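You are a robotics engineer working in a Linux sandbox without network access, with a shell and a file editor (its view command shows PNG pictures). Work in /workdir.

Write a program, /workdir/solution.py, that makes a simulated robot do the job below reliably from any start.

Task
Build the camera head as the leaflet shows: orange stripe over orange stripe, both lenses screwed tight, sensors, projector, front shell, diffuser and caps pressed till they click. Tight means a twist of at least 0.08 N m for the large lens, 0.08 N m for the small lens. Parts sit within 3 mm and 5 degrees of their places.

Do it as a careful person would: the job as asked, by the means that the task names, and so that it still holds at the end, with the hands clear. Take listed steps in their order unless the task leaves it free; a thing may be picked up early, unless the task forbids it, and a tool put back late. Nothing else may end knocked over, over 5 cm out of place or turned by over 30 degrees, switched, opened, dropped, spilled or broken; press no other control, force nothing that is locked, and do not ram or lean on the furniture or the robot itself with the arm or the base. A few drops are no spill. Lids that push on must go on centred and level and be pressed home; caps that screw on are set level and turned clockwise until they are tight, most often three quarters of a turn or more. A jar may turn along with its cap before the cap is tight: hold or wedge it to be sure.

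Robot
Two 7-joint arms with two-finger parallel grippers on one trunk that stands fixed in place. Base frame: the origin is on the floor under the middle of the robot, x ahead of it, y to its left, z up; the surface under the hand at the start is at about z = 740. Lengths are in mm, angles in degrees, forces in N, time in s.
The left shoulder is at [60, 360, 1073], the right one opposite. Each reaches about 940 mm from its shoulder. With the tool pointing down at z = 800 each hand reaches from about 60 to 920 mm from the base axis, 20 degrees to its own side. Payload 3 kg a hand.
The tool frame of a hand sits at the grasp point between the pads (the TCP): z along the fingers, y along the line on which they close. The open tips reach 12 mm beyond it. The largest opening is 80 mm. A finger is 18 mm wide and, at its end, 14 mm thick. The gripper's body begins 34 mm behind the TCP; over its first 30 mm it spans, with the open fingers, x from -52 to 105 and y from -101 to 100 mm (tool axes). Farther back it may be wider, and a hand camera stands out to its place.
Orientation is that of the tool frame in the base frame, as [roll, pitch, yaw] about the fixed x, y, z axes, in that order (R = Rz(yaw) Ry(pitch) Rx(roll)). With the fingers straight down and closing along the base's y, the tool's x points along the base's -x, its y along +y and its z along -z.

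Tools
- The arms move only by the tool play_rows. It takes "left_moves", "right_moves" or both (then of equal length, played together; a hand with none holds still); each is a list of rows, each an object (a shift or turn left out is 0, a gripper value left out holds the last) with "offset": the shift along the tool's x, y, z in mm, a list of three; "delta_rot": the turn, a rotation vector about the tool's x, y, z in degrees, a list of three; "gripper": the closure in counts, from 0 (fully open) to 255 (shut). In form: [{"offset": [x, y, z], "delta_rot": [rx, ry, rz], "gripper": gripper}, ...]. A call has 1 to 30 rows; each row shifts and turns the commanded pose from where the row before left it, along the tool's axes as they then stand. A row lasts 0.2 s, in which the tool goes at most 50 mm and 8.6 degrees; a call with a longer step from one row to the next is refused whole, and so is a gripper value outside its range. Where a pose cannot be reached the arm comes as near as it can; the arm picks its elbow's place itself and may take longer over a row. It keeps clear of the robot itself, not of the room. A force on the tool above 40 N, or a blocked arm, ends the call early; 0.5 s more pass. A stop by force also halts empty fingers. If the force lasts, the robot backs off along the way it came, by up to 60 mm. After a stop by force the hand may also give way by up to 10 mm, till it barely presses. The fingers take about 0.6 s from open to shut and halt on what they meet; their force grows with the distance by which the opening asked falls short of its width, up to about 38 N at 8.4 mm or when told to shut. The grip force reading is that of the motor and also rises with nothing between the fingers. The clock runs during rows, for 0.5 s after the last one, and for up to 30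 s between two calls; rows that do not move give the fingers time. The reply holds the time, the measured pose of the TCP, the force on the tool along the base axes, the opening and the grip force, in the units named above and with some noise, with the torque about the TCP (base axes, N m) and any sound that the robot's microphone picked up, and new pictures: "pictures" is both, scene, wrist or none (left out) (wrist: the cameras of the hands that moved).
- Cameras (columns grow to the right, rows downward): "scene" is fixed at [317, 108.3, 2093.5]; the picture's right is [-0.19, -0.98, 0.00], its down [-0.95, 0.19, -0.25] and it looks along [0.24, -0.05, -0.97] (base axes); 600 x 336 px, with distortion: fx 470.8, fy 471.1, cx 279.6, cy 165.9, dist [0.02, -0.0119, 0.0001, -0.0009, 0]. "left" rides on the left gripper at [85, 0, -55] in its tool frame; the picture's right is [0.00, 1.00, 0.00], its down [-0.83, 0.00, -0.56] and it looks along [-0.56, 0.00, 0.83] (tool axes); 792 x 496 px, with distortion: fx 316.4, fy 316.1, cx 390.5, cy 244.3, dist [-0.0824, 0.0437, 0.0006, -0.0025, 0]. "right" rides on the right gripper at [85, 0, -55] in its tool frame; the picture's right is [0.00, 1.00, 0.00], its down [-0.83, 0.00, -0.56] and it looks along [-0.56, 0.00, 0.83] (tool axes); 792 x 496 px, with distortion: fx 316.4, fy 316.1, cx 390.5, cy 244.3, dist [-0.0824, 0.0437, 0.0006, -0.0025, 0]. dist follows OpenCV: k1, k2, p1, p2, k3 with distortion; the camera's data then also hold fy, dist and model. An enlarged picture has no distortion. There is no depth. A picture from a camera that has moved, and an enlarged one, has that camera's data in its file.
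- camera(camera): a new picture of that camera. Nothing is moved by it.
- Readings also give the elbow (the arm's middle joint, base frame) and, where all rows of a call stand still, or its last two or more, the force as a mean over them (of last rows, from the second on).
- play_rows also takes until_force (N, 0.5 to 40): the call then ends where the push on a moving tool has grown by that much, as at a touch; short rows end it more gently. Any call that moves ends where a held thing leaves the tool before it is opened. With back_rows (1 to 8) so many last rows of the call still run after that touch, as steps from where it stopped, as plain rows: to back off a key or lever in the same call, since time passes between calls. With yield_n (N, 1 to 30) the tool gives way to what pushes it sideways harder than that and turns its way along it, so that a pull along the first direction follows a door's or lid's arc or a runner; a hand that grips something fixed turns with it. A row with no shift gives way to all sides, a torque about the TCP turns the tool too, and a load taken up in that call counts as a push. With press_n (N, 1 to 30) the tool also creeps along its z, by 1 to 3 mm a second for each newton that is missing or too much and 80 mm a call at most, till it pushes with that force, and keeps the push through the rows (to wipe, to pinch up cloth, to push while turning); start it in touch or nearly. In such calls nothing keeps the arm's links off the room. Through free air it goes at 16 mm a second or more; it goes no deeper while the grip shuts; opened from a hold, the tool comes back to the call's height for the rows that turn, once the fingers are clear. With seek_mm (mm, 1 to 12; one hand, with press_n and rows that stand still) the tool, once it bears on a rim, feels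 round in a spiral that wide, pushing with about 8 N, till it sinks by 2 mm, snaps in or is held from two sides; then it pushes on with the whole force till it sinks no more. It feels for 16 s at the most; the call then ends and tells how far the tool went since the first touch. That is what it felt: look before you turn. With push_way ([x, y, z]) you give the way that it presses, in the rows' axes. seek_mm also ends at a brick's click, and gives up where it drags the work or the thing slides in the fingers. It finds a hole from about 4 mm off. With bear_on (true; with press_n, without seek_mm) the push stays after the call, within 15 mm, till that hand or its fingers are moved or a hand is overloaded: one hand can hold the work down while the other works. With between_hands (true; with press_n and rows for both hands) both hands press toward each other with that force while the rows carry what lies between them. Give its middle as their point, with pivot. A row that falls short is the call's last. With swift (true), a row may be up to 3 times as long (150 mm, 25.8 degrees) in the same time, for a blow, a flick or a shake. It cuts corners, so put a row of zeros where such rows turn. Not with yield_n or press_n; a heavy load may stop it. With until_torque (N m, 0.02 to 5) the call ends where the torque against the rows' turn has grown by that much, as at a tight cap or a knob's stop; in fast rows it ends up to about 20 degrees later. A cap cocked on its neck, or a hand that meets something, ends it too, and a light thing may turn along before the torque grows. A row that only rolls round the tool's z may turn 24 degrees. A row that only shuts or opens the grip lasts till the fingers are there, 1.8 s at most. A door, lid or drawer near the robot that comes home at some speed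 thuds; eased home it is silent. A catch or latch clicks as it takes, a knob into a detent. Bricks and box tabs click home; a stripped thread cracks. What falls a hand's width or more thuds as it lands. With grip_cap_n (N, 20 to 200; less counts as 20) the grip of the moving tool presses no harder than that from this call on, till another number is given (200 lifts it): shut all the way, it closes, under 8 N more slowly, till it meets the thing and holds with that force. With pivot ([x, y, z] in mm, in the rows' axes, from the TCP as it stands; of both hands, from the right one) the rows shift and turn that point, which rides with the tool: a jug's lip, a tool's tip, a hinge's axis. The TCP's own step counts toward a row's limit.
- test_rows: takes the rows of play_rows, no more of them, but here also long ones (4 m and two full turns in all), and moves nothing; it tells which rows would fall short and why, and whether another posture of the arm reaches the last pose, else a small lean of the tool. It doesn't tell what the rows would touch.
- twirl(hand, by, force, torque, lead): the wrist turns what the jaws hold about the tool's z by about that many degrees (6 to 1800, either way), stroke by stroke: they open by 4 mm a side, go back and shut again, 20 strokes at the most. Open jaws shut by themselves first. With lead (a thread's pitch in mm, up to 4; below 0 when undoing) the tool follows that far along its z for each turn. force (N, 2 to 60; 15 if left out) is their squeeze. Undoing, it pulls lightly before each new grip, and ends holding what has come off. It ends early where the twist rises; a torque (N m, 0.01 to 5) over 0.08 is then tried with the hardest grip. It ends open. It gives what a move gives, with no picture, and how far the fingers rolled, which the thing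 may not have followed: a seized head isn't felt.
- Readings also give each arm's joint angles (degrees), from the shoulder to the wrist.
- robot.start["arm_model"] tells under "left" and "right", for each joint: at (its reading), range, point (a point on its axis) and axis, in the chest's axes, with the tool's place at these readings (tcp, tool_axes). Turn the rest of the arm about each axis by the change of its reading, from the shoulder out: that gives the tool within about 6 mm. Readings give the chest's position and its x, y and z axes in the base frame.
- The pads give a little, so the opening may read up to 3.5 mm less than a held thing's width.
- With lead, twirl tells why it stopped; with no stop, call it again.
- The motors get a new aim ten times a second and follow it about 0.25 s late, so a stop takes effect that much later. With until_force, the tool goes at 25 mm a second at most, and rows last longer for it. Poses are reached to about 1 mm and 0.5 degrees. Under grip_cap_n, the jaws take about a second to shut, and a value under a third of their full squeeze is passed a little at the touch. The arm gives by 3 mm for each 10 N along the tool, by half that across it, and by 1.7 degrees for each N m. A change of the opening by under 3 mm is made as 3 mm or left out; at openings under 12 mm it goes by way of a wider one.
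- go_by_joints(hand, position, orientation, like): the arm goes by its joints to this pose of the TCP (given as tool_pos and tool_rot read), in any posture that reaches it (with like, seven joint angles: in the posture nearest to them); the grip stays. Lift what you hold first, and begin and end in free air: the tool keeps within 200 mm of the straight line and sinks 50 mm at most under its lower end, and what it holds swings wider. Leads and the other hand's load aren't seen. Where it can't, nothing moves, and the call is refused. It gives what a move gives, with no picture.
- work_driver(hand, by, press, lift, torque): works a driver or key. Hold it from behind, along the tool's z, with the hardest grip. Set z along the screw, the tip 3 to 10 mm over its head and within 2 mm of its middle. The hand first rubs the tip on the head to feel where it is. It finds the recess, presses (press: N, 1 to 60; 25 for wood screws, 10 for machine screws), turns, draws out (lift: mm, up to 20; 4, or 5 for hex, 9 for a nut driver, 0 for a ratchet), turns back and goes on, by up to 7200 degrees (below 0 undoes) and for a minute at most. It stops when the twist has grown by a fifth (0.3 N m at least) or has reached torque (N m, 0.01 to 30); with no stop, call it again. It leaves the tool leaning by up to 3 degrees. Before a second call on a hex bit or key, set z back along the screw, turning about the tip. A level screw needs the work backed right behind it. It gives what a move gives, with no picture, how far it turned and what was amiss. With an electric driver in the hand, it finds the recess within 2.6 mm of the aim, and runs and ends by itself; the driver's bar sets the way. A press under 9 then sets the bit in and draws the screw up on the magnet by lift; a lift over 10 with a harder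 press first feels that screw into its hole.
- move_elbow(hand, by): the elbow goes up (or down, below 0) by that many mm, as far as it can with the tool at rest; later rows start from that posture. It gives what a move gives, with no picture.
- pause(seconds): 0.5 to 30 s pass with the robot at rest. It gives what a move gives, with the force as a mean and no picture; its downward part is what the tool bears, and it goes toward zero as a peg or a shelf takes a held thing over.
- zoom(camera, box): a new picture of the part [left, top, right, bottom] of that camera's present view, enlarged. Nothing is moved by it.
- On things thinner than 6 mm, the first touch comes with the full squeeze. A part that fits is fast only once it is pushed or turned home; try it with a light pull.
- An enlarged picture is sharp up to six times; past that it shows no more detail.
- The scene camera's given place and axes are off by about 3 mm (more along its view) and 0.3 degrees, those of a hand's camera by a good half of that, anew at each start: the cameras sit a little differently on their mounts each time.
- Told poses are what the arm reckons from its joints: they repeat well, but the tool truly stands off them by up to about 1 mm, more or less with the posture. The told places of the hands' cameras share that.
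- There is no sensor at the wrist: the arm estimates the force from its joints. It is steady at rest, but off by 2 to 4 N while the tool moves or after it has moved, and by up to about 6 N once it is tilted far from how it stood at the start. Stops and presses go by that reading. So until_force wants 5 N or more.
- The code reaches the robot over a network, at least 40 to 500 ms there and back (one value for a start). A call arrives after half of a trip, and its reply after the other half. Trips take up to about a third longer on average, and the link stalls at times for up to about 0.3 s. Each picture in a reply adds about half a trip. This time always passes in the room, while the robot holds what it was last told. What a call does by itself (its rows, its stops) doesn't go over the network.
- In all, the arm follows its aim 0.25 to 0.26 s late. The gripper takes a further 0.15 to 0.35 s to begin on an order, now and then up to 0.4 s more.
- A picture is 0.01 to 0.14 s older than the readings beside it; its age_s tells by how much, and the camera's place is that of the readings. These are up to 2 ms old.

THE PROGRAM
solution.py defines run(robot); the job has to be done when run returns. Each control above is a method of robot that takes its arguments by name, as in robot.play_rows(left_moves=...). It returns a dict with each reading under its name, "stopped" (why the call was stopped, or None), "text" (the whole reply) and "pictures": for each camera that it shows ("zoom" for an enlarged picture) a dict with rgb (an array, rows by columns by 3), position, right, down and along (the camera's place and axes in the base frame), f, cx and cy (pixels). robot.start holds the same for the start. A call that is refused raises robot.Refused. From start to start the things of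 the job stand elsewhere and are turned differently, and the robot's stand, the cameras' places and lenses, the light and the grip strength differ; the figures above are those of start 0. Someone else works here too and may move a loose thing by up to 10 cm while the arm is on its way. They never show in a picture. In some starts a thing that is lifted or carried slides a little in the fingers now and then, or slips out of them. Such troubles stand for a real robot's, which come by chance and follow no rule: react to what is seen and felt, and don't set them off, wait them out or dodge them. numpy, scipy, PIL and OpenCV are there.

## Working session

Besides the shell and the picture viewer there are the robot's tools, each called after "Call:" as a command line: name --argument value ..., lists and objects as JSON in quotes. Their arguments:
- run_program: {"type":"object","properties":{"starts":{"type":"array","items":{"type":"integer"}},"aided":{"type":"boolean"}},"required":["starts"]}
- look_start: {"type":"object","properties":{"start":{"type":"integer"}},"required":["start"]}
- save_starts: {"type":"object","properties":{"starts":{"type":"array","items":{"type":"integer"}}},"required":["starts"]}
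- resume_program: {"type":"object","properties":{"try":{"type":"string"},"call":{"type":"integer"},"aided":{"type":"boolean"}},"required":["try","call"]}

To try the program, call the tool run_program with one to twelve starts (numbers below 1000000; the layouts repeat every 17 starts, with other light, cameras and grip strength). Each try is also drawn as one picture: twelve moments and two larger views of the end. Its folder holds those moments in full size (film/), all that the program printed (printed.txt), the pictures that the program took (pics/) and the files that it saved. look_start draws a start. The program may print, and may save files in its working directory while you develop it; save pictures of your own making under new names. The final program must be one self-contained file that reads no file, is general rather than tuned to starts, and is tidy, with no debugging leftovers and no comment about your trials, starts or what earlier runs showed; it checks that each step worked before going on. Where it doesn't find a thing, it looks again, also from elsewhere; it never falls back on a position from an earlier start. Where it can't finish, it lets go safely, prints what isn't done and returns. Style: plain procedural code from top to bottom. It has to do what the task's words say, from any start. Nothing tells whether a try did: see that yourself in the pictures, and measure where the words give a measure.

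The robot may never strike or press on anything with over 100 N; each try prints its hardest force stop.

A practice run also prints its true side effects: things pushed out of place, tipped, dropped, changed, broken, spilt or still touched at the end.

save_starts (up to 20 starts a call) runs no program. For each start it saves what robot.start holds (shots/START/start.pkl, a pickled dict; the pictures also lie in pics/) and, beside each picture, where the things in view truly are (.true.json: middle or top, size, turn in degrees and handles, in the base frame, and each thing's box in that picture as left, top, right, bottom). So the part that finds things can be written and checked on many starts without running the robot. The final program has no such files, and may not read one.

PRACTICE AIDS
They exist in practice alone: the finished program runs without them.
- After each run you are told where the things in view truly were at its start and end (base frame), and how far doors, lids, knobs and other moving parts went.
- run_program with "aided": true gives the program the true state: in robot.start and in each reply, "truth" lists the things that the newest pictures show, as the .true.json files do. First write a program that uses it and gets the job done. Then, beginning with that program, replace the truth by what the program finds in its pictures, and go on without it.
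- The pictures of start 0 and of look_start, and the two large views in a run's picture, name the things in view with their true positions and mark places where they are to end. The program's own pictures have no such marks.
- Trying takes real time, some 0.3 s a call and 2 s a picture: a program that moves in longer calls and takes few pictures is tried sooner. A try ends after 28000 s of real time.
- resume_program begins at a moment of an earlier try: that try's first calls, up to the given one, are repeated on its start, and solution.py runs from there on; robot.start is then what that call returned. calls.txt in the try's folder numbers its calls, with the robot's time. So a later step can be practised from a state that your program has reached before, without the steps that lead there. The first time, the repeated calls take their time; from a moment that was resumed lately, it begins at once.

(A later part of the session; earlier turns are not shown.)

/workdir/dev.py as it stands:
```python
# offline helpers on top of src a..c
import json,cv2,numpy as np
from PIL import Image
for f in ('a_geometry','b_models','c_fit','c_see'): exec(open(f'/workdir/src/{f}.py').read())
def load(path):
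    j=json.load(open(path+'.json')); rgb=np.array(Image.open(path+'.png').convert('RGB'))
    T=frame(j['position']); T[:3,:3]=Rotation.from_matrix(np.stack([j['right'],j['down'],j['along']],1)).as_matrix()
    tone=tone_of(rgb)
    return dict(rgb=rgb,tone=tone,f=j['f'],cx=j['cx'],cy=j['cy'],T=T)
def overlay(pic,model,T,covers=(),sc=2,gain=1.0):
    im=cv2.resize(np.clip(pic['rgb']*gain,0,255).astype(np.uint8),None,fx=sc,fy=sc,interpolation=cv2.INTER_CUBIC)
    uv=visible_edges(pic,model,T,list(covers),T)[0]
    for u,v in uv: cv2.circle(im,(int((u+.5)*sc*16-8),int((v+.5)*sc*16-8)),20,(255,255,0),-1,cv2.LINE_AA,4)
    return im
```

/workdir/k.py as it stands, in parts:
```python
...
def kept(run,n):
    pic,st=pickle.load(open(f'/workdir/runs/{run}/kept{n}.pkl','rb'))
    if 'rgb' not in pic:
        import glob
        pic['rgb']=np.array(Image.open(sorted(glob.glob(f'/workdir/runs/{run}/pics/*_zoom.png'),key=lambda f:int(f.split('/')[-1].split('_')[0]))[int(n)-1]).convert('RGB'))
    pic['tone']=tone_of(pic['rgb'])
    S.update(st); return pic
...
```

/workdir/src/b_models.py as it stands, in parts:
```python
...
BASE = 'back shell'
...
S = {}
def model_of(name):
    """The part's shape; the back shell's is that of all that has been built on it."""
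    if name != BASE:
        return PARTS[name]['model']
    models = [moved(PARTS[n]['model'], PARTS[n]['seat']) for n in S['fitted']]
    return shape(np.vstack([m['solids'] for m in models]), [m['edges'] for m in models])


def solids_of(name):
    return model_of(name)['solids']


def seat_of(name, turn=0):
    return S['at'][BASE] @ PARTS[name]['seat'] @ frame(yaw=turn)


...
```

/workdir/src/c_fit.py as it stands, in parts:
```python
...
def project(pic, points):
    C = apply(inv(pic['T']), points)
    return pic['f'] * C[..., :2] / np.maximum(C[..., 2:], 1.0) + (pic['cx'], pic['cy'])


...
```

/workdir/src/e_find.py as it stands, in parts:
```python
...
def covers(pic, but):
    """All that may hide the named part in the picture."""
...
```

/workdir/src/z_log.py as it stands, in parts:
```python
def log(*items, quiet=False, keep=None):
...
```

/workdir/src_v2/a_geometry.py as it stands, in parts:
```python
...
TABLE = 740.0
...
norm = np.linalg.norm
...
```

Call:
run_program --starts '[136,137,138,140,141,144,145,146,148,149,151,152]'

```text
start 136: the program ran to its end; ended at 1107 s after 555 calls; force stops 0; side effects: none; picture: runs/031_start136/film.png
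truly, at the start (base frame, mm): camera back shell middle [718.0, 29.0, 753.0], turned -6.0 degrees; copper heat block middle [474.0, -1.0, 746.0], turned 94.0 degrees; circuit board middle [750.0, 194.0, 747.0], turned 8.0 degrees; end bumper middle [541.0, -40.0, 762.0], turned 106.0 degrees; end bumper middle [564.0, 168.0, 762.0], turned -131.0 degrees; depth sensor middle [720.0, 133.0, 749.0], turned -90.0 degrees; dot projector middle [791.0, 266.0, 749.0], turned 62.0 degrees; colour sensor middle [661.0, 256.0, 749.0], turned 67.0 degrees; camera front shell middle [584.0, -250.0, 758.0], turned -91.0 degrees; large lens middle [632.0, -63.0, 758.0], turned -105.0 degrees; large lens cap middle [795.0, -126.0, 746.0], turned -75.0 degrees; small lens middle [734.0, -181.0, 752.0], turned 104.0 degrees; small lens cap middle [791.0, -242.0, 746.0], turned 155.0 degrees; projector diffuser middle [731.0, -232.0, 747.0], turned -118.0 degrees
truly, at the end (base frame, mm): camera back shell middle [718.0, 30.0, 753.0], turned -9.0 degrees; copper heat block middle [718.0, 30.0, 750.0], turned -9.0 degrees; circuit board middle [718.0, 30.0, 763.0], turned -9.0 degrees; end bumper middle [795.0, 18.0, 765.0], turned -9.0 degrees; end bumper middle [640.0, 42.0, 765.0], turned 171.0 degrees; depth sensor middle [680.0, 36.0, 773.0], turned -9.0 degrees; dot projector middle [718.0, 30.0, 773.0], turned 172.0 degrees; colour sensor middle [755.0, 24.0, 773.0], turned 172.0 degrees; camera front shell middle [718.0, 30.0, 772.0], turned -9.0 degrees; large lens middle [680.0, 36.0, 802.0], turned 47.0 degrees; large lens cap middle [680.0, 36.0, 820.0], turned -83.0 degrees; small lens middle [755.0, 24.0, 799.0], turned 160.0 degrees; small lens cap middle [755.0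, 24.0, 814.0], turned 161.0 degrees; projector diffuser middle [718.0, 30.0, 794.0], turned -175.0 degrees
The camera head is built.

start 137: the program ran to its end; ended at 1039 s after 463 calls; force stops 0; side effects: none; picture: runs/031_start137/film.png
truly, at the start (base frame, mm): camera back shell middle [610.0, 49.0, 753.0], turned 5.0 degrees; copper heat block middle [649.0, 180.0, 746.0], turned 25.0 degrees; circuit board middle [427.0, 288.0, 747.0], turned -111.0 degrees; end bumper middle [732.0, 208.0, 762.0], turned 143.0 degrees; end bumper middle [833.0, 350.0, 762.0], turned 54.0 degrees; depth sensor middle [753.0, 56.0, 749.0], turned 150.0 degrees; dot projector middle [672.0, 241.0, 749.0], turned 38.0 degrees; colour sensor middle [627.0, 338.0, 749.0], turned 142.0 degrees; camera front shell middle [523.0, -162.0, 758.0], turned -82.0 degrees; large lens middle [730.0, -1.0, 758.0], turned -91.0 degrees; large lens cap middle [653.0, -36.0, 746.0], turned -98.0 degrees; small lens middle [683.0, -188.0, 755.0], turned -65.0 degrees; small lens cap middle [750.0, -160.0, 746.0], turned -99.0 degrees; projector diffuser middle [736.0, -227.0, 747.0], turned -81.0 degrees; leaflet middle [904.0, 68.0, 873.0], turned -91.0 degrees
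truly, at the end (base frame, mm): camera back shell middle [610.0, 44.0, 753.0], turned -14.0 degrees; copper heat block middle [610.0, 44.0, 750.0], turned -15.0 degrees; circuit board middle [610.0, 44.0, 763.0], turned -14.0 degrees; end bumper middle [535.0, 63.0, 765.0], turned 166.0 degrees; end bumper middle [686.0, 25.0, 765.0], turned -14.0 degrees; depth sensor middle [573.0, 53.0, 773.0], turned -14.0 degrees; dot projector middle [610.0, 44.0, 773.0], turned -14.0 degrees; colour sensor middle [647.0, 35.0, 773.0], turned -14.0 degrees; camera front shell middle [610.0, 44.0, 772.0], turned -14.0 degrees; large lens middle [573.0, 53.0, 802.0], turned -117.0 degrees; large lens cap middle [573.0, 53.0, 820.0], turned -23.0 degrees; small lens middle [647.0, 34.0, 799.0], turned -77.0 degrees; small lens cap middle [647.0, 34.0, 814.0], turned -98.0 degrees; projector diffuser middle [610.0, 44.0, 794.0], turned -170.0 degrees
The camera head is built.

start 138: the program ran to its end; ended at 913 s after 409 calls; force stops 0; side effects: none; picture: runs/031_start138/film.png
truly, at the start (base frame, mm): camera back shell middle [696.0, -39.0, 753.0], turned 88.0 degrees; copper heat block middle [874.0, 241.0, 746.0], turned -64.0 degrees; circuit board middle [610.0, 172.0, 747.0], turned 3.0 degrees; end bumper middle [766.0, -13.0, 762.0], turned -37.0 degrees; end bumper middle [564.0, -51.0, 762.0], turned 93.0 degrees; depth sensor middle [743.0, 183.0, 749.0], turned -125.0 degrees; dot projector middle [727.0, 93.0, 749.0], turned -117.0 degrees; colour sensor middle [766.0, 237.0, 749.0], turned 111.0 degrees; camera front shell middle [496.0, -268.0, 758.0], turned -82.0 degrees; large lens middle [610.0, -200.0, 758.0],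 turned -62.0 degrees; large lens cap middle [740.0, -203.0, 746.0], turned -112.0 degrees; small lens middle [679.0, -288.0, 755.0], turned -51.0 degrees; small lens cap middle [797.0, -271.0, 746.0], turned -110.0 degrees; projector diffuser middle [818.0, -202.0, 747.0], turned -120.0 degrees
truly, at the end (base frame, mm): camera back shell middle [695.0, -38.0, 753.0], turned 87.0 degrees; copper heat block middle [695.0, -39.0, 750.0], turned -93.0 degrees; circuit board middle [696.0, -39.0, 763.0], turned 88.0 degrees; end bumper middle [699.0, 40.0, 765.0], turned 88.0 degrees; end bumper middle [692.0, -116.0, 765.0], turned -93.0 degrees; depth sensor middle [694.0, -77.0, 773.0], turned -92.0 degrees; dot projector middle [696.0, -39.0, 773.0], turned -92.0 degrees; colour sensor middle [697.0, -1.0, 773.0], turned 87.0 degrees; camera front shell middle [695.0, -38.0, 772.0], turned 87.0 degrees; large lens middle [693.0, -76.0, 802.0], turned 73.0 degrees; large lens cap middle [693.0, -76.0, 820.0], turned -115.0 degrees; small lens middle [697.0, 0.0, 799.0], turned -52.0 degrees; small lens cap middle [697.0, 0.0, 814.0], turned -68.0 degrees; projector diffuser middle [695.0, -38.0, 794.0], turned -32.0 degrees
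The camera head is built.

start 140: the program ran to its end; ended at 938 s after 493 calls; force stops 0; side effects: none; picture: runs/031_start140/film.png
truly, at the start (base frame, mm): camera back shell middle [616.0, -166.0, 753.0], turned -98.0 degrees; copper heat block middle [534.0, -159.0, 746.0], turned -109.0 degrees; circuit board middle [504.0, 164.0, 747.0], turned -171.0 degrees; end bumper middle [769.0, -200.0, 762.0], turned -60.0 degrees; end bumper middle [650.0, 290.0, 762.0], turned -120.0 degrees; depth sensor middle [792.0, 58.0, 749.0], turned -83.0 degrees; dot projector middle [848.0, 95.0, 749.0], turned 141.0 degrees; colour sensor middle [838.0, 193.0, 749.0], turned -109.0 degrees; camera front shell middle [567.0, -442.0, 758.0], turned -89.0 degrees; large lens middle [705.0, -212.0, 758.0], turned -103.0 degrees; large lens cap middle [767.0, -292.0, 746.0], turned -89.0 degrees; small lens middle [544.0, -305.0, 755.0], turned -108.0 degrees; small lens cap middle [626.0, -314.0, 746.0], turned -64.0 degrees; projector diffuser middle [682.0, -279.0, 747.0], turned -5.0 degrees; leaflet middle [920.0, -162.0, 873.0], turned -90.0 degrees
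truly, at the end (base frame, mm): camera back shell middle [614.0, -168.0, 753.0], turned -106.0 degrees; copper heat block middle [614.0, -168.0, 750.0], turned -106.0 degrees; circuit board middle [614.0, -168.0, 763.0], turned -106.0 degrees; end bumper middle [593.0, -243.0, 765.0], turned -106.0 degrees; end bumper middle [635.0, -93.0, 765.0], turned 74.0 degrees; depth sensor middle [625.0, -131.0, 773.0], turned 74.0 degrees; dot projector middle [614.0, -168.0, 773.0], turned 74.0 degrees; colour sensor middle [604.0, -204.0, 773.0], turned -106.0 degrees; camera front shell middle [614.0, -168.0, 772.0], turned -106.0 degrees; large lens middle [625.0, -131.0, 802.0], turned 19.0 degrees; large lens cap middle [625.0, -131.0, 820.0], turned -29.0 degrees; small lens middle [603.0, -204.0, 799.0], turned -107.0 degrees; small lens cap middle [603.0, -204.0, 814.0], turned -65.0 degrees; projector diffuser middle [614.0, -168.0, 794.0], turned 98.0 degrees
The camera head is built.

start 141: the program ran to its end; ended at 212 s after 120 calls; force stops 0; side effects: none; picture: runs/031_start141/film.png
truly, at the start (base frame, mm): camera back shell middle [635.0, -112.0, 753.0], turned -102.0 degrees; copper heat block middle [696.0, 13.0, 746.0], turned 97.0 degrees; circuit board middle [377.0, 101.0, 747.0], turned -82.0 degrees; end bumper middle [634.0, 123.0, 762.0], turned 90.0 degrees; end bumper middle [529.0, -110.0, 762.0], turned -41.0 degrees; depth sensor middle [618.0, 57.0, 749.0], turned 62.0 degrees; dot projector middle [620.0, 183.0, 749.0], turned -108.0 degrees; colour sensor middle [754.0, 255.0, 749.0], turned -54.0 degrees; camera front shell middle [509.0, -267.0, 758.0], turned -78.0 degrees; large lens middle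 [649.0, -246.0, 758.0], turned -99.0 degrees; large lens cap middle [718.0, -254.0, 746.0], turned 70.0 degrees; small lens middle [639.0, -328.0, 752.0], turned -9.0 degrees; small lens cap middle [703.0, -309.0, 746.0], turned -92.0 degrees; projector diffuser middle [681.0, -388.0, 747.0], turned -119.0 degrees; leaflet middle [932.0, -89.0, 873.0], turned -89.0 degrees
truly, at the end (base frame, mm): camera back shell middle [635.0, -112.0, 753.0], turned -102.0 degrees; copper heat block middle [634.0, -112.0, 750.0], turned 78.0 degrees; circuit board middle [515.0, -57.0, 747.0], turned -111.0 degrees; end bumper middle [634.0, 123.0, 762.0], turned 90.0 degrees; end bumper middle [530.0, -110.0, 762.0], turned -39.0 degrees; depth sensor middle [618.0, 57.0, 749.0], turned 62.0 degrees; dot projector middle [620.0, 183.0, 749.0], turned -108.0 degrees; colour sensor middle [754.0, 255.0, 749.0], turned -54.0 degrees; camera front shell middle [509.0, -267.0, 758.0], turned -78.0 degrees; large lens middle [649.0, -246.0, 758.0], turned -99.0 degrees; large lens cap middle [718.0, -254.0, 746.0], turned 70.0 degrees; small lens middle [639.0, -328.0, 752.0], turned -9.0 degrees; small lens cap middle [703.0, -309.0, 746.0], turned -92.0 degrees; projector diffuser middle [681.0, -388.0, 747.0], turned -119.0 degrees
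Not fitted: circuit board, depth sensor, dot projector, colour sensor, front shell, first bumper, second bumper, small lens, large lens, diffuser, large cap, small cap

start 144: the program ran to its end; ended at 1055 s after 511 calls; force stops 0; side effects: none; picture: runs/031_start144/film.png
truly, at the start (base frame, mm): camera back shell middle [596.0, 39.0, 753.0], turned 40.0 degrees; copper heat block middle [382.0, 126.0, 746.0], turned -35.0 degrees; circuit board middle [576.0, 203.0, 747.0], turned 41.0 degrees; end bumper middle [750.0, -97.0, 762.0], turned -63.0 degrees; end bumper middle [608.0, 312.0, 762.0], turned -77.0 degrees; depth sensor middle [750.0, 54.0, 749.0], turned -116.0 degrees; dot projector middle [692.0, 193.0, 749.0], turned -56.0 degrees; colour sensor middle [729.0, 320.0, 749.0], turned -105.0 degrees; camera front shell middle [475.0, -236.0, 758.0], turned -71.0 degrees; large lens middle [587.0, -89.0, 758.0], turned -100.0 degrees; large lens cap middle [694.0, -162.0, 746.0], turned -90.0 degrees; small lens middle [645.0, -169.0, 755.0], turned -99.0 degrees; small lens cap middle [714.0, -215.0, 746.0], turned -158.0 degrees; projector diffuser middle [565.0, -261.0, 747.0], turned -119.0 degrees
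truly, at the end (base frame, mm): camera back shell middle [595.0, 37.0, 753.0], turned 38.0 degrees; circuit board middle [596.0, 37.0, 763.0], turned 38.0 degrees; end bumper middle [657.0, 85.0, 765.0], turned 38.0 degrees; end bumper middle [534.0, -11.0, 765.0], turned -142.0 degrees; depth sensor middle [566.0, 14.0, 773.0], turned -143.0 degrees; dot projector middle [596.0, 37.0, 773.0], turned -142.0 degrees; colour sensor middle [626.0, 60.0, 773.0], turned -142.0 degrees; camera front shell middle [595.0, 37.0, 772.0], turned 38.0 degrees; large lens middle [565.0, 14.0, 802.0], turned -134.0 degrees; large lens cap middle [565.0, 14.0, 820.0], turned -112.0 degrees; small lens middle [625.0, 60.0, 799.0], turned -105.0 degrees; small lens cap middle [625.0, 60.0, 814.0], turned -165.0 degrees; projector diffuser middle [595.0, 37.0, 794.0], turned 159.0 degrees
The camera head is built.

start 145: the program ran to its end; ended at 1134 s after 593 calls; force stops 0; side effects: none; picture: runs/031_start145/film.png
truly, at the start (base frame, mm): camera back shell middle [619.0, -57.0, 753.0], turned 83.0 degrees; copper heat block middle [698.0, 52.0, 746.0], turned -152.0 degrees; circuit board middle [643.0, 417.0, 747.0], turned 12.0 degrees; end bumper middle [757.0, 352.0, 762.0], turned -118.0 degrees; end bumper middle [591.0, 65.0, 762.0], turned -81.0 degrees; depth sensor middle [703.0, 115.0, 749.0], turned 129.0 degrees; dot projector middle [843.0, 236.0, 749.0], turned -44.0 degrees; colour sensor middle [893.0, 366.0, 749.0], turned -62.0 degrees; camera front shell middle [490.0, -180.0, 758.0], turned -108.0 degrees; large lens middle [733.0, -39.0, 758.0], turned -74.0 degrees; large lens cap middle [747.0, -113.0, 746.0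], turned 39.0 degrees; small lens middle [649.0, -216.0, 752.0], turned 139.0 degrees; small lens cap middle [819.0, -131.0, 746.0], turned -63.0 degrees; projector diffuser middle [623.0, -263.0, 747.0], turned -127.0 degrees
truly, at the end (base frame, mm): camera back shell middle [619.0, -56.0, 753.0], turned 78.0 degrees; copper heat block middle [619.0, -56.0, 750.0], turned -102.0 degrees; circuit board middle [619.0, -56.0, 763.0], turned 78.0 degrees; end bumper middle [603.0, -133.0, 765.0], turned -102.0 degrees; end bumper middle [635.0, 20.0, 765.0], turned 78.0 degrees; depth sensor middle [611.0, -94.0, 773.0], turned 78.0 degrees; dot projector middle [619.0, -56.0, 773.0], turned -102.0 degrees; colour sensor middle [627.0, -19.0, 773.0], turned 78.0 degrees; camera front shell middle [619.0, -56.0, 772.0], turned 78.0 degrees; large lens middle [611.0, -94.0, 802.0], turned -6.0 degrees; large lens cap middle [611.0, -94.0, 820.0], turned 72.0 degrees; small lens middle [627.0, -19.0, 799.0], turned 77.0 degrees; small lens cap middle [627.0, -19.0, 814.0], turned -15.0 degrees; projector diffuser middle [619.0, -56.0, 794.0], turned -170.0 degrees
The camera head is built.

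start 146: the program ran to its end; ended at 1226 s after 536 calls; force stops 1, the hardest at 40 N; side effects: none; picture: runs/031_start146/film.png
truly, at the start (base frame, mm): camera back shell middle [662.0, 61.0, 753.0], turned -96.0 degrees; copper heat block middle [659.0, 473.0, 746.0], turned 110.0 degrees; circuit board middle [477.0, 219.0, 747.0], turned -28.0 degrees; end bumper middle [577.0, 142.0, 762.0], turned 32.0 degrees; end bumper middle [426.0, 124.0, 762.0], turned -128.0 degrees; depth sensor middle [738.0, 113.0, 749.0], turned -164.0 degrees; dot projector middle [756.0, 224.0, 749.0], turned 56.0 degrees; colour sensor middle [752.0, 368.0, 749.0], turned -69.0 degrees; camera front shell middle [502.0, -102.0, 758.0], turned -58.0 degrees; large lens middle [598.0, -115.0, 758.0], turned -83.0 degrees; large lens cap middle [750.0, 15.0, 746.0], turned -53.0 degrees; small lens middle [625.0, -63.0, 752.0], turned 7.0 degrees; small lens cap middle [773.0, -205.0, 746.0], turned -53.0 degrees; projector diffuser middle [596.0, -240.0, 747.0], turned 164.0 degrees
truly, at the end (base frame, mm): camera back shell middle [661.0, 60.0, 753.0], turned -99.0 degrees; copper heat block middle [661.0, 60.0, 750.0], turned 81.0 degrees; circuit board middle [662.0, 59.0, 763.0], turned -99.0 degrees; end bumper middle [649.0, -17.0, 765.0], turned -99.0 degrees; end bumper middle [674.0, 137.0, 765.0], turned 81.0 degrees; depth sensor middle [668.0, 97.0, 773.0], turned 81.0 degrees; dot projector middle [662.0, 59.0, 773.0], turned 81.0 degrees; colour sensor middle [656.0, 22.0, 773.0], turned -99.0 degrees; camera front shell middle [661.0, 60.0, 772.0], turned -99.0 degrees; large lens middle [667.0, 97.0, 802.0], turned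 -60.0 degrees; large lens cap middle [667.0, 97.0, 820.0], turned -167.0 degrees; small lens middle [655.0, 22.0, 799.0], turned 45.0 degrees; small lens cap middle [655.0, 22.0, 814.0], turned -2.0 degrees; projector diffuser middle [661.0, 60.0, 794.0], turned 154.0 degrees
The camera head is built.

start 148: the program ran to its end; ended at 378 s after 180 calls; force stops 0; side effects: none; picture: runs/031_start148/film.png
truly, at the start (base frame, mm): camera back shell middle [665.0, -155.0, 753.0], turned -106.0 degrees; copper heat block middle [553.0, 101.0, 746.0], turned -7.0 degrees; circuit board middle [461.0, 185.0, 747.0], turned 119.0 degrees; end bumper middle [544.0, -94.0, 762.0], turned 8.0 degrees; end bumper middle [470.0, -77.0, 762.0], turned 28.0 degrees; depth sensor middle [742.0, -23.0, 749.0], turned -1.0 degrees; dot projector middle [615.0, 88.0, 749.0], turned 158.0 degrees; colour sensor middle [756.0, 196.0, 749.0], turned -21.0 degrees; camera front shell middle [598.0, -448.0, 758.0], turned -92.0 degrees; large lens middle [546.0, -273.0, 758.0], turned 35.0 degrees; large lens cap middle [666.0, -290.0, 746.0], turned 23.0 degrees; small lens middle [564.0, -339.0, 755.0], turned -79.0 degrees; small lens cap middle [715.0, -378.0, 746.0], turned 114.0 degrees; projector diffuser middle [656.0, -360.0, 747.0], turned -66.0 degrees
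truly, at the end (base frame, mm): camera back shell middle [665.0, -155.0, 753.0], turned -106.0 degrees; copper heat block middle [666.0, -155.0, 750.0], turned -106.0 degrees; circuit board middle [665.0, -155.0, 763.0], turned -106.0 degrees; end bumper middle [544.0, -94.0, 762.0], turned 8.0 degrees; end bumper middle [470.0, -77.0, 762.0], turned 28.0 degrees; depth sensor middle [742.0, -23.0, 749.0], turned -1.0 degrees; dot projector middle [615.0, 88.0, 749.0], turned 158.0 degrees; colour sensor middle [756.0, 196.0, 749.0], turned -21.0 degrees; camera front shell middle [598.0, -448.0, 758.0], turned -92.0 degrees; large lens middle [546.0, -273.0, 758.0], turned 35.0 degrees; large lens cap middle [666.0, -290.0, 746.0], turned 23.0 degrees; small lens middle [564.0, -339.0, 755.0], turned -79.0 degrees; small lens cap middle [715.0, -378.0, 746.0], turned 114.0 degrees; projector diffuser middle [656.0, -360.0, 747.0], turned -66.0 degrees
Not fitted: circuit board, depth sensor, dot projector, colour sensor, front shell, first bumper, second bumper, small lens, large lens, diffuser, large cap, small cap

start 149: the program ran to its end; ended at 229 s after 150 calls; force stops 0; side effects: none; picture: runs/031_start149/film.png
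truly, at the start (base frame, mm): camera back shell middle [588.0, -137.0, 753.0], turned -123.0 degrees; copper heat block middle [468.0, -113.0, 746.0], turned 167.0 degrees; circuit board middle [659.0, 97.0, 747.0], turned -54.0 degrees; end bumper middle [618.0, 214.0, 762.0], turned 136.0 degrees; end bumper middle [519.0, 161.0, 762.0], turned 44.0 degrees; depth sensor middle [751.0, -52.0, 749.0], turned 88.0 degrees; dot projector middle [688.0, -7.0, 749.0], turned 4.0 degrees; colour sensor middle [833.0, 102.0, 749.0], turned -47.0 degrees; camera front shell middle [488.0, -342.0, 758.0], turned -91.0 degrees; large lens middle [716.0, -250.0, 758.0], turned -91.0 degrees; large lens cap middle [684.0, -306.0, 746.0], turned -97.0 degrees; small lens middle [625.0, -360.0, 755.0], turned -79.0 degrees; small lens cap middle [754.0, -360.0, 746.0], turned -104.0 degrees; projector diffuser middle [583.0, -342.0, 747.0], turned -82.0 degrees
truly, at the end (base frame, mm): camera back shell middle [588.0, -137.0, 753.0], turned -123.0 degrees; copper heat block middle [588.0, -137.0, 750.0], turned -123.0 degrees; circuit board middle [588.0, -138.0, 763.0], turned -123.0 degrees; end bumper middle [618.0, 214.0, 762.0], turned 136.0 degrees; end bumper middle [519.0, 161.0, 762.0], turned 44.0 degrees; depth sensor middle [751.0, -52.0, 749.0], turned 88.0 degrees; dot projector middle [688.0, -7.0, 749.0], turned 4.0 degrees; colour sensor middle [833.0, 102.0, 749.0], turned -47.0 degrees; camera front shell middle [488.0, -342.0, 758.0], turned -91.0 degrees; large lens middle [716.0, -250.0, 758.0], turned -91.0 degrees; large lens cap middle [684.0, -306.0, 746.0], turned -97.0 degrees; small lens middle [625.0, -360.0, 755.0], turned -79.0 degrees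; small lens cap middle [754.0, -360.0, 746.0], turned -104.0 degrees; projector diffuser middle [583.0, -342.0, 747.0], turned -82.0 degrees
Not fitted: circuit board, depth sensor, dot projector, colour sensor, front shell, first bumper, second bumper, small lens, large lens, diffuser, large cap, small cap

start 151: the program ran to its end; ended at 965 s after 465 calls; force stops 0; side effects: none; picture: runs/031_start151/film.png
truly, at the start (base frame, mm): camera back shell middle [593.0, -28.0, 753.0], turned -86.0 degrees; copper heat block middle [422.0, 153.0, 746.0], turned -37.0 degrees; circuit board middle [597.0, 364.0, 747.0], turned 3.0 degrees; end bumper middle [595.0, 132.0, 762.0], turned 133.0 degrees; end bumper middle [730.0, 4.0, 762.0], turned -156.0 degrees; depth sensor middle [695.0, 88.0, 749.0], turned -61.0 degrees; dot projector middle [621.0, 206.0, 749.0], turned -22.0 degrees; colour sensor middle [725.0, 148.0, 749.0], turned -65.0 degrees; camera front shell middle [540.0, -258.0, 758.0], turned -85.0 degrees; large lens middle [749.0, -100.0, 758.0], turned -53.0 degrees; large lens cap middle [663.0, -161.0, 746.0], turned -29.0 degrees; small lens middle [690.0, -289.0, 755.0], turned -101.0 degrees; small lens cap middle [777.0, -198.0, 746.0], turned 30.0 degrees; projector diffuser middle [643.0, -286.0, 747.0], turned -108.0 degrees
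truly, at the end (base frame, mm): camera back shell middle [585.0, -28.0, 753.0], turned -99.0 degrees; copper heat block middle [585.0, -29.0, 750.0], turned -99.0 degrees; circuit board middle [586.0, -29.0, 763.0], turned -99.0 degrees; end bumper middle [598.0, 49.0, 765.0], turned 81.0 degrees; end bumper middle [573.0, -105.0, 765.0], turned -99.0 degrees; depth sensor middle [591.0, 9.0, 773.0], turned 81.0 degrees; dot projector middle [586.0, -29.0, 773.0], turned 81.0 degrees; colour sensor middle [580.0, -66.0, 773.0], turned -99.0 degrees; camera front shell middle [585.0, -28.0, 772.0], turned -99.0 degrees; large lens middle [591.0, 9.0, 802.0], turned -30.0 degrees; large lens cap middle [591.0, 9.0, 820.0], turned -38.0 degrees; small lens middle [579.0, -66.0, 799.0], turned -137.0 degrees; small lens cap middle [579.0, -66.0, 814.0], turned 36.0 degrees; projector diffuser middle [585.0, -28.0, 794.0], turned -25.0 degrees
The camera head is built.

start 152: the program ran to its end; ended at 1056 s after 465 calls; force stops 0; side effects: none; picture: runs/031_start152/film.png
truly, at the start (base frame, mm): camera back shell middle [686.0, -34.0, 753.0], turned -179.0 degrees; copper heat block middle [602.0, 314.0, 746.0], turned -161.0 degrees; circuit board middle [584.0, 122.0, 747.0], turned -23.0 degrees; end bumper middle [664.0, 238.0, 762.0], turned -114.0 degrees; end bumper middle [661.0, 309.0, 762.0], turned 167.0 degrees; depth sensor middle [779.0, 116.0, 749.0], turned -62.0 degrees; dot projector middle [831.0, 145.0, 749.0], turned -109.0 degrees; colour sensor middle [749.0, 365.0, 749.0], turned -98.0 degrees; camera front shell middle [492.0, -162.0, 758.0], turned -123.0 degrees; large lens middle [658.0, -104.0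, 758.0], turned -93.0 degrees; large lens cap middle [765.0, -152.0, 746.0], turned -13.0 degrees; small lens middle [665.0, -245.0, 755.0], turned -53.0 degrees; small lens cap middle [763.0, -252.0, 746.0], turned -80.0 degrees; projector diffuser middle [688.0, -341.0, 747.0], turned -75.0 degrees
truly, at the end (base frame, mm): camera back shell middle [689.0, -32.0, 753.0], turned 175.0 degrees; copper heat block middle [688.0, -33.0, 750.0], turned 176.0 degrees; circuit board middle [689.0, -33.0, 763.0], turned 175.0 degrees; end bumper middle [767.0, -38.0, 765.0], turned -5.0 degrees; end bumper middle [611.0, -26.0, 765.0], turned 176.0 degrees; depth sensor middle [727.0, -36.0, 773.0], turned -5.0 degrees; dot projector middle [689.0, -33.0, 773.0], turned -4.0 degrees; colour sensor middle [651.0, -30.0, 773.0], turned -5.0 degrees; camera front shell middle [689.0, -32.0, 772.0], turned 175.0 degrees; large lens middle [727.0, -35.0, 802.0], turned -154.0 degrees; large lens cap middle [765.0, -152.0, 746.0], turned -13.0 degrees; small lens middle [651.0, -29.0, 799.0], turned -114.0 degrees; small lens cap middle [763.0, -252.0, 746.0], turned -80.0 degrees; projector diffuser middle [685.0, -282.0, 749.0], turned -94.0 degrees
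Not fitted: diffuser, large cap, small cap
```

```bash
cd /workdir; for r in 141 148 149; do echo "--- $r"; sed -n '/===== circuit/,$p' runs/031_start$r/log.txt | cut -c1-170 | grep -v " look " | head -42; done; echo --- 152;  sed -n '/===== diffuser/,$p' runs/031_start152/log.txt | cut -c1-170 | head -60
```

```text
--- 141
88 ===== circuit board [3 -32 -20 165 -14 47 -4] [17 34 7 110 -6 37 40]
88 plan circuit board True 22.8 right (180, 0)
97 inspect circuit board 0.89 (377.6 102.2 740.0 y-81.3) [-1.1 0.2 0.4] #19
103 at grip True [-0.16 -0.4 1.25] #20
107 gripped 35.5 32.1
107 in hand 0.96 0.96 [0.05 0.18 -0.04] #21
112 stopped stopped in row 13 (right hand): the held thing left the tool; the commanded pose is now the measured one
112 DROPPED circuit board 0.0 (553.2 -87.0 823.4 y78.8) (376.8 100.8 780.8 y98.7)
--- 148
145 ===== circuit board [8 -33 -24 165 -17 47 -1] [8 36 11 106 -11 39 42]
145 plan circuit board False 5.7 right (0, 0)
154 inspect circuit board 0.97 (460.6 184.9 740.0 y119.3) [-0.5 0.5 -0.3] #22
161 at grip True [-0.01 0.03 -0.1] #23
166 gripped 35.4 37.8
166 in hand 0.93 0.93 [-0.05 -0.16 0.05] #24
169 set down circuit board (480.0 80.0 740.0 y169.4)
173 in hand 0.89 0.89 [-0.08 -0.1 0.05] #25
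183 plan circuit board True 26.1 right (180, 0)
191 inspect circuit board 0.98 (480.3 80.0 740.0 y168.9) [-0.3 -0.1 -0.5] #26
198 at grip True [-0.08 -0.17 0.23] #27
202 gripped 35.4 37.6
202 in hand 0.89 0.9 [-0.16 0.14 0.12] #28
210 inspect back shell 0.89 (665.6 -154.9 740.0 y-106.2) [-0.5 -0.1 0] #29
214 inspect back shell 0.9 (665.2 -154.4 740.0 y-106.3) [-0.3 -0.5 -0.1] #30
214 seat 0.9 [0.29 0.26 0.5 0.05] #30
217 in hand 0.89 0.89 [-0.16 0.17 0.1] #31
223 touch (0, 0) 1.84 [0.02 0.49] [-0.08 -0.41] [0.9 -0.2 2] False
223 home circuit board 1.84 False
228 seated circuit board 0.57 0.46 7.33 (660.9 -152.3 740.0 y-106.1) #32
232 seated circuit board 0.52 0.46 9.16 (660.9 -152.3 740.0 y-106.1) #33
232 NOT HOME circuit board None
239 found back shell 0.71 (665.0 -155.5 740.0 y-106.3) 1
245 inspect back shell 0.55 (665.2 -155.4 740.0 y-106.3) [-0.2 0.2 0] #35
245 stripe None
258 inspect back shell 0.49 (666.4 -155.0 740.0 y-106.2) [-0.9 1.3 0.1] #36
258 stripe None
273 inspect back shell 0.64 (664.7 -154.9 740.0 y-106.2) [-0.5 -0.4 0.2] #37
273 stripe 0.095 #37
--- 149
76 ===== circuit board [1 -32 -17 165 -12 46 -5] [-19 36 42 120 -38 38 -98]
76 plan circuit board True 21.3 right (180, 0)
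82 inspect circuit board 0.97 (658.4 97.3 740.0 y-54.2) [-1.3 0.4 0.1] #19
88 at grip True [-0.14 0.32 -0.13] #20
91 gripped 35.3 36.1
91 in hand 0.93 0.92 [-0.06 -0.09 0.12] #21
96 inspect back shell 0.84 (587.6 -137.2 740.0 y-123.0) [0.3 1 0.1] #22
99 inspect back shell 0.8 (587.5 -136.6 740.0 y-123.3) [-0.4 -0.4 -0.3] #23
99 seat 0.79 [0.42 0.25 0.37 0.13] #23
102 in hand 0.83 0.84 [-0.13 0 -0.01] #24
106 touch (0, 0) 2.19 [-0.52 0.05] [-0.12 -0.05] [-0.1 2.4 -1.5] False
106 home circuit board 2.19 False
110 seated circuit board 0.48 0.87 0.17 (587.5 -136.6 740.0 y-123.3) #25
112 seated circuit board 0.49 0.87 -0.55 (587.5 -136.6 740.0 y-123.3) #26
112 NOT HOME circuit board None
126 found back shell 0.66 (587.2 -138.2 740.0 y-123.1) 3
130 inspect back shell 0.55 (587.5 -137.5 740.0 y-123.2) [-0.7 -0.1 -0.1] #30
130 stripe None
141 inspect back shell 0.53 (589.1 -138.9 740.0 y-123.3) [-0.4 1.9 -0.2] #31
141 stripe None
152 inspect back shell 0.62 (587.0 -136.7 740.0 y-123.2) [-1.1 -1 -0.1] #32
152 stripe 0.101 #32
--- 152
886 ===== diffuser [18 -36 -36 164 -27 50 6] [18 48 11 77 -9 56 -17]
886 plan diffuser True 23.9 right (45, 0)
893 inspect diffuser 0.95 (688.8 -341.5 740.0 y0.0) [0.7 0.9 0] #97
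899 at grip True [0.49 0.52 0.23] #98
902 gripped 16.7 36.4
902 in hand 0.89 0.94 [0.14 0.06 -0.84] #99
906 stopped stopped in row 8 (right hand): the held thing left the tool; the commanded pose is now the measured one
906 DROPPED diffuser 0.0 (706.5 -242.2 870.5 y29.0) (689.3 -340.4 783.9 y44.9)
914 look 627.9 -291.29999999999995 #100
914 found diffuser 0.71 (684.5 -283.4 740.0 y0.0) 1
914 plan diffuser True 25.3 right (0, 0)
919 inspect diffuser 0.53 (685.5 -282.4 755.0 y-180.0) [1 1 0] #101
924 look 614.4728419270255 -283.36467383844075 #102
924 found diffuser 0.74 (684.0 -283.1 740.0 y0.0) 1
924 plan diffuser True 25.3 right (0, 0)
929 inspect diffuser 0.52 (685.6 -282.4 755.0 y-180.0) [1.6 0.7 0] #103
934 look 613.9661978707776 -283.0952086610267 #104
934 found diffuser 0.73 (684.1 -283.0 740.0 y-0.0) 1
934 plan diffuser True 25.3 right (0, 0)
939 inspect diffuser 0.55 (685.2 -282.3 755.0 y-180.0) [1.1 0.6 0] #105
944 look 614.118375164006 -282.9623631297545 #106
944 found diffuser 0.72 (684.2 -283.1 740.0 y0.0) 1
944 plan diffuser True 25.3 right (0, 0)
949 inspect diffuser 0.48 (684.3 -282.3 740.0 y0.0) [0.2 0.9 0] #107
953 look 614.1676164236686 -283.1124067519944 #108
953 found diffuser 0.76 (683.8 -283.0 740.0 y-0.0) 1
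953 plan diffuser True 25.3 right (0, 0)
958 inspect diffuser 0.61 (685.2 -282.3 755.0 y180.0) [1.5 0.7 0] #109
958 plan diffuser True 46.7 right (105, 148)
963 inspect diffuser 0.54 (684.2 -281.5 755.0 y180.0) [-1 -0.8 0] #110
970 look 615.239411268886 -282.27035040975267 #111
970 found diffuser 0.73 (684.1 -283.0 740.0 y0.0) 1
970 plan diffuser True 25.3 right (0, 0)
975 inspect diffuser 0.53 (685.3 -282.4 755.0 y-180.0) [1.2 0.6 0] #112
980 look 614.1249582525098 -282.9817265697863 #113
980 found diffuser 0.73 (683.9 -283.2 740.0 y-0.0) 1
980 plan diffuser True 25.3 right (0, 0)
985 inspect diffuser 0.41 (684.1 -282.5 740.0 y-0.0) [0.3 0.7 0] #114
990 look 613.8852995790389 -283.1884567545898 #115
990 found diffuser 0.72 (684.1 -283.1 740.0 y0.0) 1
990 plan diffuser True 25.3 right (0, 0)
995 inspect diffuser 0.55 (685.2 -282.2 755.0 y-180.0) [1.1 0.9 0] #116
995 plan diffuser True 46.7 right (105, 148)
1000 inspect diffuser 0.51 (684.5 -281.5 755.0 y-180.0) [-0.7 -0.7 0] #117
1006 look 615.2257147745415 -282.1683417085035 #118
1006 found diffuser 0.72 (684.1 -282.9 740.0 y0.0) 1
1006 plan diffuser True 25.3 right (0, 0)
1012 inspect diffuser 0.45 (684.3 -282.5 740.0 y0.0) [0.2 0.5 0] #119
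1016 look 614.1463929103974 -282.9173284495765 #120
1016 found diffuser 0.75 (684.1 -283.0 740.0 y0.0) 1
1016 plan diffuser True 25.3 right (0, 0)
1022 inspect diffuser 0.52 (684.3 -282.5 740.0 y0.0) [0.1 0.5 0] #121
1026 look 614.1316386759282 -282.9549605486518 #122
1026 found diffuser 0.74 (684.1 -282.9 740.0 y0.0) 1
1026 plan diffuser True 25.3 right (0, 0)
1031 inspect diffuser 0.46 (684.4 -282.7 740.0 y-0.0) [0.4 0.2 0] #123
1036 look 614.089084647896 -282.87450738168735 #124
1036 found diffuser 0.74 (684.1 -283.3 740.0 y0.0) 1
1036 plan diffuser True 25.3 right (0, 0)
1041 inspect diffuser 0.53 (685.4 -282.4 755.0 y-180.0) [1.3 0.9 0] #125
```

```bash
cd /workdir && cat > k6.py <<'EOF'
# k6.py run:n[:name[:x,y,half]] ... plain crops
import sys
argv=sys.argv; sys.argv=['x']; __name__='lib'
exec(open('/workdir/k.py').read())
ims=[]
for a in argv[1:]:
    a=a.split(':'); pic=kept(a[0],a[1]); im=pic['rgb']
    if len(a)>2 and a[2]:
        for name in a[2].split('+'):
            T=S['at'][name] if name in S['at'] else seat_of(name)
            cv=covers(pic,name)
            if name==BASE and '+' in a[2]: n2=a[2].split('+')[1]; cv=cv+[(solids_of(n2),seat_of(n2))]
            im=overlay(dict(pic,rgb=im),model_of(name),T,cv,sc=1)
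    if len(a)>3:
        x,y,h=map(float,a[3].split(',')); c=project(pic,np.array([x,y,TABLE+8])); r=h*pic['f']/norm(pic['T'][:3,3]-(x,y,TABLE))
        im=cv2.getRectSubPix(im,(int(3.2*r),int(2*r)),tuple(c))
    ims.append(cv2.resize(im[::-1,::-1],(640,400),interpolation=cv2.INTER_CUBIC))
while len(ims)%2: ims.append(ims[0]*0)
Image.fromarray(np.vstack([np.hstack(ims[i:i+2]) for i in range(0,len(ims),2)])).save('pics/a.png')
EOF
grep " look " runs/031_start141/log.txt | sed -n 7,10p; python3 k6.py "031_start141:22::515,-57,100" "031_start152:101" "031_start148:32:back shell+circuit board" "031_start149:25:back shell+circuit board"
```

```text
124 look 395.0 6.899999999999999 #22
128 look 435.0 136.9 #23
136 look 435.0 -123.1 #24
145 look 690 200 #25
```

View /workdir/pics/a.png

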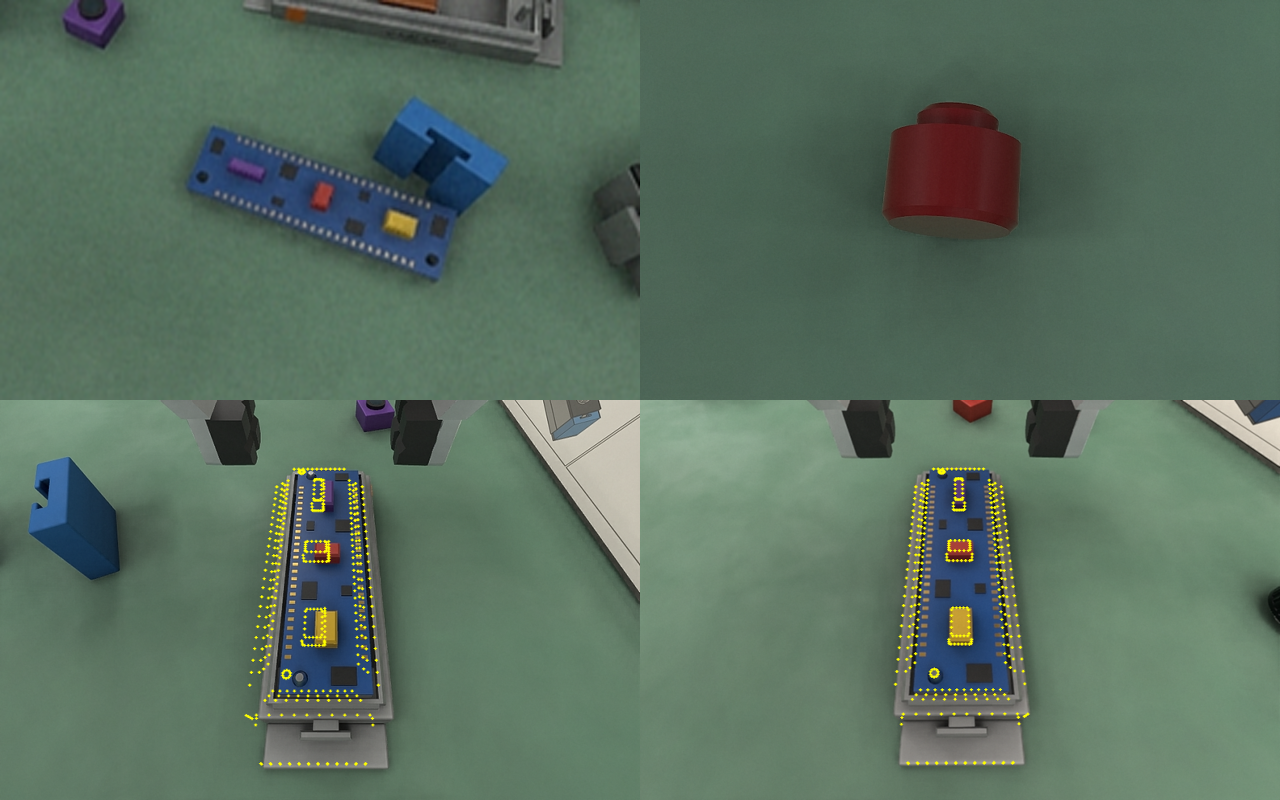

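```bash
cd /workdir && cat > an.py <<'EOF'
import sys,glob,re
for d in sorted(glob.glob(f'runs/{sys.argv[1]}_start*')):
    L=open(d+'/log.txt').read().split('\n'); step='survey'; out={}; grip=0
    for l in L:
        w=l.split()
        if len(w)<2: continue
        if w[1]=='=====': step=l.split('===== ')[1].split(' [')[0]; continue
        o=out.setdefault(step,{'g':0,'t':0,'x':[]})
        if w[1]=='gripped': o['g']+=1; grip=int(w[0])
        if w[1]=='touch': o['t']+=1
        if w[1]=='DROPPED': o['x'].append(f'DROP@{w[0]}(+{int(w[0])-grip}s)')
        if w[1] in('NOT','PUSH','ELBOW','wide','route','aside'): o['x'].append(w[1]+(w[2] if w[1] in('NOT','route') else '')+'@'+w[0])
        if w[1]=='SLID': 
            v=[float(x) for x in re.search(r'\[(.*?)\]',l)[1].split()]; o['x'].append(f'slid({v[0]:g},{v[2]:g},{v[4]:g})')
        if w[1]=='stopped' and 'left the tool' not in l: o['x'].append('STOP@'+w[0])
        if w[1]=='found' and step!='survey': o['x'].append('refind@'+w[0])
    print(d[-3:],'; '.join(f"{s} g{o['g']} t{o['t']} "+' '.join(o['x'][:9]) for s,o in out.items() if o['x'] or o['g']>(2 if 'sensor' in s or 'proj' in s else 1) or o['t']>(4 if 'sensor' in s or 'proj' in s else 2)))
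EOF
python3 an.py 031
```

```text
136 first bumper g1 t1 PUSH@365; second bumper g2 t16 ; small lens g2 t1 ; large lens g4 t1 DROP@732(+3s) ELBOW@767 refind@779
137 circuit board g1 t1 NOTTHERE@106 refind@114 wide@123 wide@124; depth sensor g3 t4 ; second bumper g2 t1 ; diffuser g1 t3 
138 first bumper g2 t4 
140 dot projector g3 t4 ELBOW@219 slid(0.1,2.1,-0.2); colour sensor g2 t1 ELBOW@339; first bumper g2 t2 DROP@433(+6s) refind@440; second bumper g2 t1 slid(0,0.8,0.2)
141 circuit board g1 t0 DROP@112(+5s)
144 circuit board g1 t1 refind@105; colour sensor g2 t1 DROP@289(+3s) refind@298; second bumper g3 t16 
145 colour sensor g3 t4 slid(0.2,1.9,0.1); front shell g3 t1 DROP@396(+2s) refind@406; second bumper g2 t1 ; small lens g4 t1 DROP@599(+5s) refind@615 DROP@668(+6s) ELBOW@678 refind@687; large lens g2 t1 DROP@856(+2s) refind@862
146 heat block g2 t1 aside@53; circuit board g2 t1 aside@125; depth sensor g1 t1 aside@197 refind@262 aside@262; first bumper g1 t3 STOP@557; small lens g3 t1 ; small cap g1 t1 ELBOW@1172
148 heat block g1 t3 NOTTHERE@76 refind@89; circuit board g2 t1 NOTHOME@232 refind@239
149 circuit board g1 t1 NOTHOME@112 refind@126
151 second bumper g1 t4 ; diffuser g1 t1 NOTTHERE@854 refind@860
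152 small lens g1 t1 ELBOW@561; diffuser g1 t0 DROP@906(+4s) refind@914 refind@924 refind@934 refind@944 refind@953 refind@970 refind@980 refind@990
```

```bash
cd /workdir && sed -n '/===== second/,/===== small/p' runs/031_start136/log.txt | cut -c1-130 | grep -v "in hand" | awk '!/touch/ || ++n<6 || n>14'; echo; sed -n '/===== second/,/===== small/p' runs/031_start144/log.txt | cut -c1-130 | grep -E "plan|seat|touch|at grip"| awk '!/touch/ || ++n<6 || n>14'; echo; sed -n '/===== first/,/===== second/p' runs/031_start146/log.txt | cut -c1-200 | tail -12; sed -n '/===== first/,/===== second/p' runs/031_start136/log.txt | cut -c1-200 | tail -9
```

```text
382 ===== second bumper [-4 -31 -12 165 -9 46 -8] [42 41 -9 90 8 50 37]
382 plan second bumper True 61.5 left (180, 15)
393 inspect second bumper 0.98 (540.9 -40.2 740.0 y105.7) [-0.6 0.1 0.2] #66
399 at grip True [-0.03 0.13 0.78] #67
402 gripped 47.8 34.8
408 inspect back shell 0.91 (718.6 29.4 740.0 y-6.3) [-0.1 -0.6 0] #69
410 seat 0.89 [0.79 0.04 0.84 -0.15] #70
416 touch (0, 0) 39.34 [0.28 -0.04] [0.48 0.16] [0.6 0.2 -1.5] False
420 touch (0, 0.7) 41.14 [0.46 0.86] [-0.24 0.26] [0.3 -1.1 -0.5] False
424 touch (0, -0.7) 40.84 [0.3 0.37] [0.5 0.37] [1.5 -0.5 -0.6] False
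428 touch (0.8, 0) 40.74 [0.57 0.87] [0.47 0.57] [0.5 -1.5 0.1] False
431 touch (-0.8, 0) 40.04 [-0.12 0.05] [-0.02 0.05] [0 -1.2 -0.8] False
467 touch (-1.6, 0.4) 40.84 [-0.27 -0.06] [0.43 0.04] [1.5 0.2 0.8] False
469 set down second bumper (540.0 20.0 740.0 y-6.4)
489 plan second bumper True 60.5 left (0, -15)
496 inspect second bumper 1.0 (540.4 20.2 740.0 y-6.5) [0.4 0.3 -0.1] #77
502 at grip True [-0.13 0.05 0.61] #78
505 gripped 47.8 34.8
510 inspect back shell 0.95 (717.8 29.2 740.0 y-6.3) [-0.8 -0.3 0] #80
513 seat 0.98 [-0.11 0.51 0.3 -0.28] #81
523 touch (0, 0) 0.32 [0.41 -0.03] [0.61 0.07] [-0.9 -1.4 -0.3] False
523 home second bumper 0.33 False
527 seated second bumper 0.99 1.0 0.5 (717.8 29.3 740.0 y-6.4) #83
527 ===== small lens [27 58 -2 65 -5 43 22] [14 -34 -31 164 -23 49 3]

431 plan second bumper False 7.3 right (90, 0)
449 at grip True [0.02 -0.02 -0.07] #71
466 plan second bumper True 21.9 right (0, 0)
477 at grip True [-0.05 -0.1 0.44] #75
488 seat 1.0 [-0.02 0.01 -0.31 -0.05] #78
494 touch (0, 0) 41.26 [0.24 -0.01] [0.44 -0.11] [-0.7 -1.2 -0.2] False
498 touch (0, 0.7) 41.76 [0.38 0.35] [0.78 0.25] [-1.9 -1 0.9] False
502 touch (0, -0.7) 41.76 [-0.2 -0.27] [0.2 0.03] [-1 -2.4 -0.7] False
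506 touch (0.8, 0) 41.96 [0.62 0.38] [0.52 0.28] [0.2 -1.1 -1] False
510 touch (-0.8, 0) 41.36 [0.66 -0.3] [0.46 0] [-0.4 -0.8 0.3] False
548 touch (-1.6, 0.4) 41.76 [0.33 0.29] [0.23 0.19] [-0.5 -0.8 0.7] False
561 plan second bumper True 21.7 left (180, 0)
577 at grip True [-0.01 0.14 0.81] #86
588 seat 0.93 [0.15 -0.02 0.21 0.05] #89
597 touch (0, 0) 14.71 [0.42 0.12] [0.32 0.52] [-0.7 -0.4 0] False
610 seated second bumper 1.0 0.91 0.14 (595.5 37.3 740.0 y39.1) #91

558 gripped 47.4 35.6
558 in hand 0.91 0.91 [-0.05 -0.08 -0.32] #81
566 inspect back shell 0.87 (662.4 59.8 740.0 y-95.9) [0.9 -0.3 0.1] #82
569 seat 0.88 [-0.09 0.02 0.06 0.04] #83
569 in hand 0.86 0.95 [-0.78 0.2 0.86] #84
576 touch (0, 0) 41.19 [-0.11 0.47] [0.59 0.37] [0.4 0 2] False
580 touch (0, 0.7) 41.19 [-0.81 0.44] [0.49 0.14] [0.3 -0.3 1.9] False
585 touch (0, -0.7) 26.49 [0.58 -0.11] [-0.02 0.09] [-0.6 0.5 -1.3] False
606 pressed [-2.3 2.9 13.7] 7.8 False
606 home first bumper 0.29 False
611 seated first bumper 0.97 1.0 -0.58 (662.4 59.3 740.0 y-95.9) #85
611 ===== second bumper [-18 44 42 102 -38 49 -53] [-45 -36 35 164 26 50 -33]
351 seat 0.96 [0.16 0.09 -0.6 0.14] #62
351 in hand 0.97 0.94 [-0.11 0.16 -0.23] #63
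361 touch (0, 0) 0.77 [-0.36 -0.14] [-0.46 -0.14] [-0.8 1 0.8] False
361 home first bumper 0.78 False
365 seated first bumper 0.92 0.56 12.18 (718.9 29.9 740.0 y-6.3) #64
365 PUSH HOME
379 pressed [-3.9 -4.1 10.8] 4.8 False
382 seated first bumper 0.81 1.0 -0.6 (718.8 30.0 740.0 y-6.3) #65
382 ===== second bumper [-4 -31 -12 165 -9 46 -8] [42 41 -9 90 8 50 37]
```

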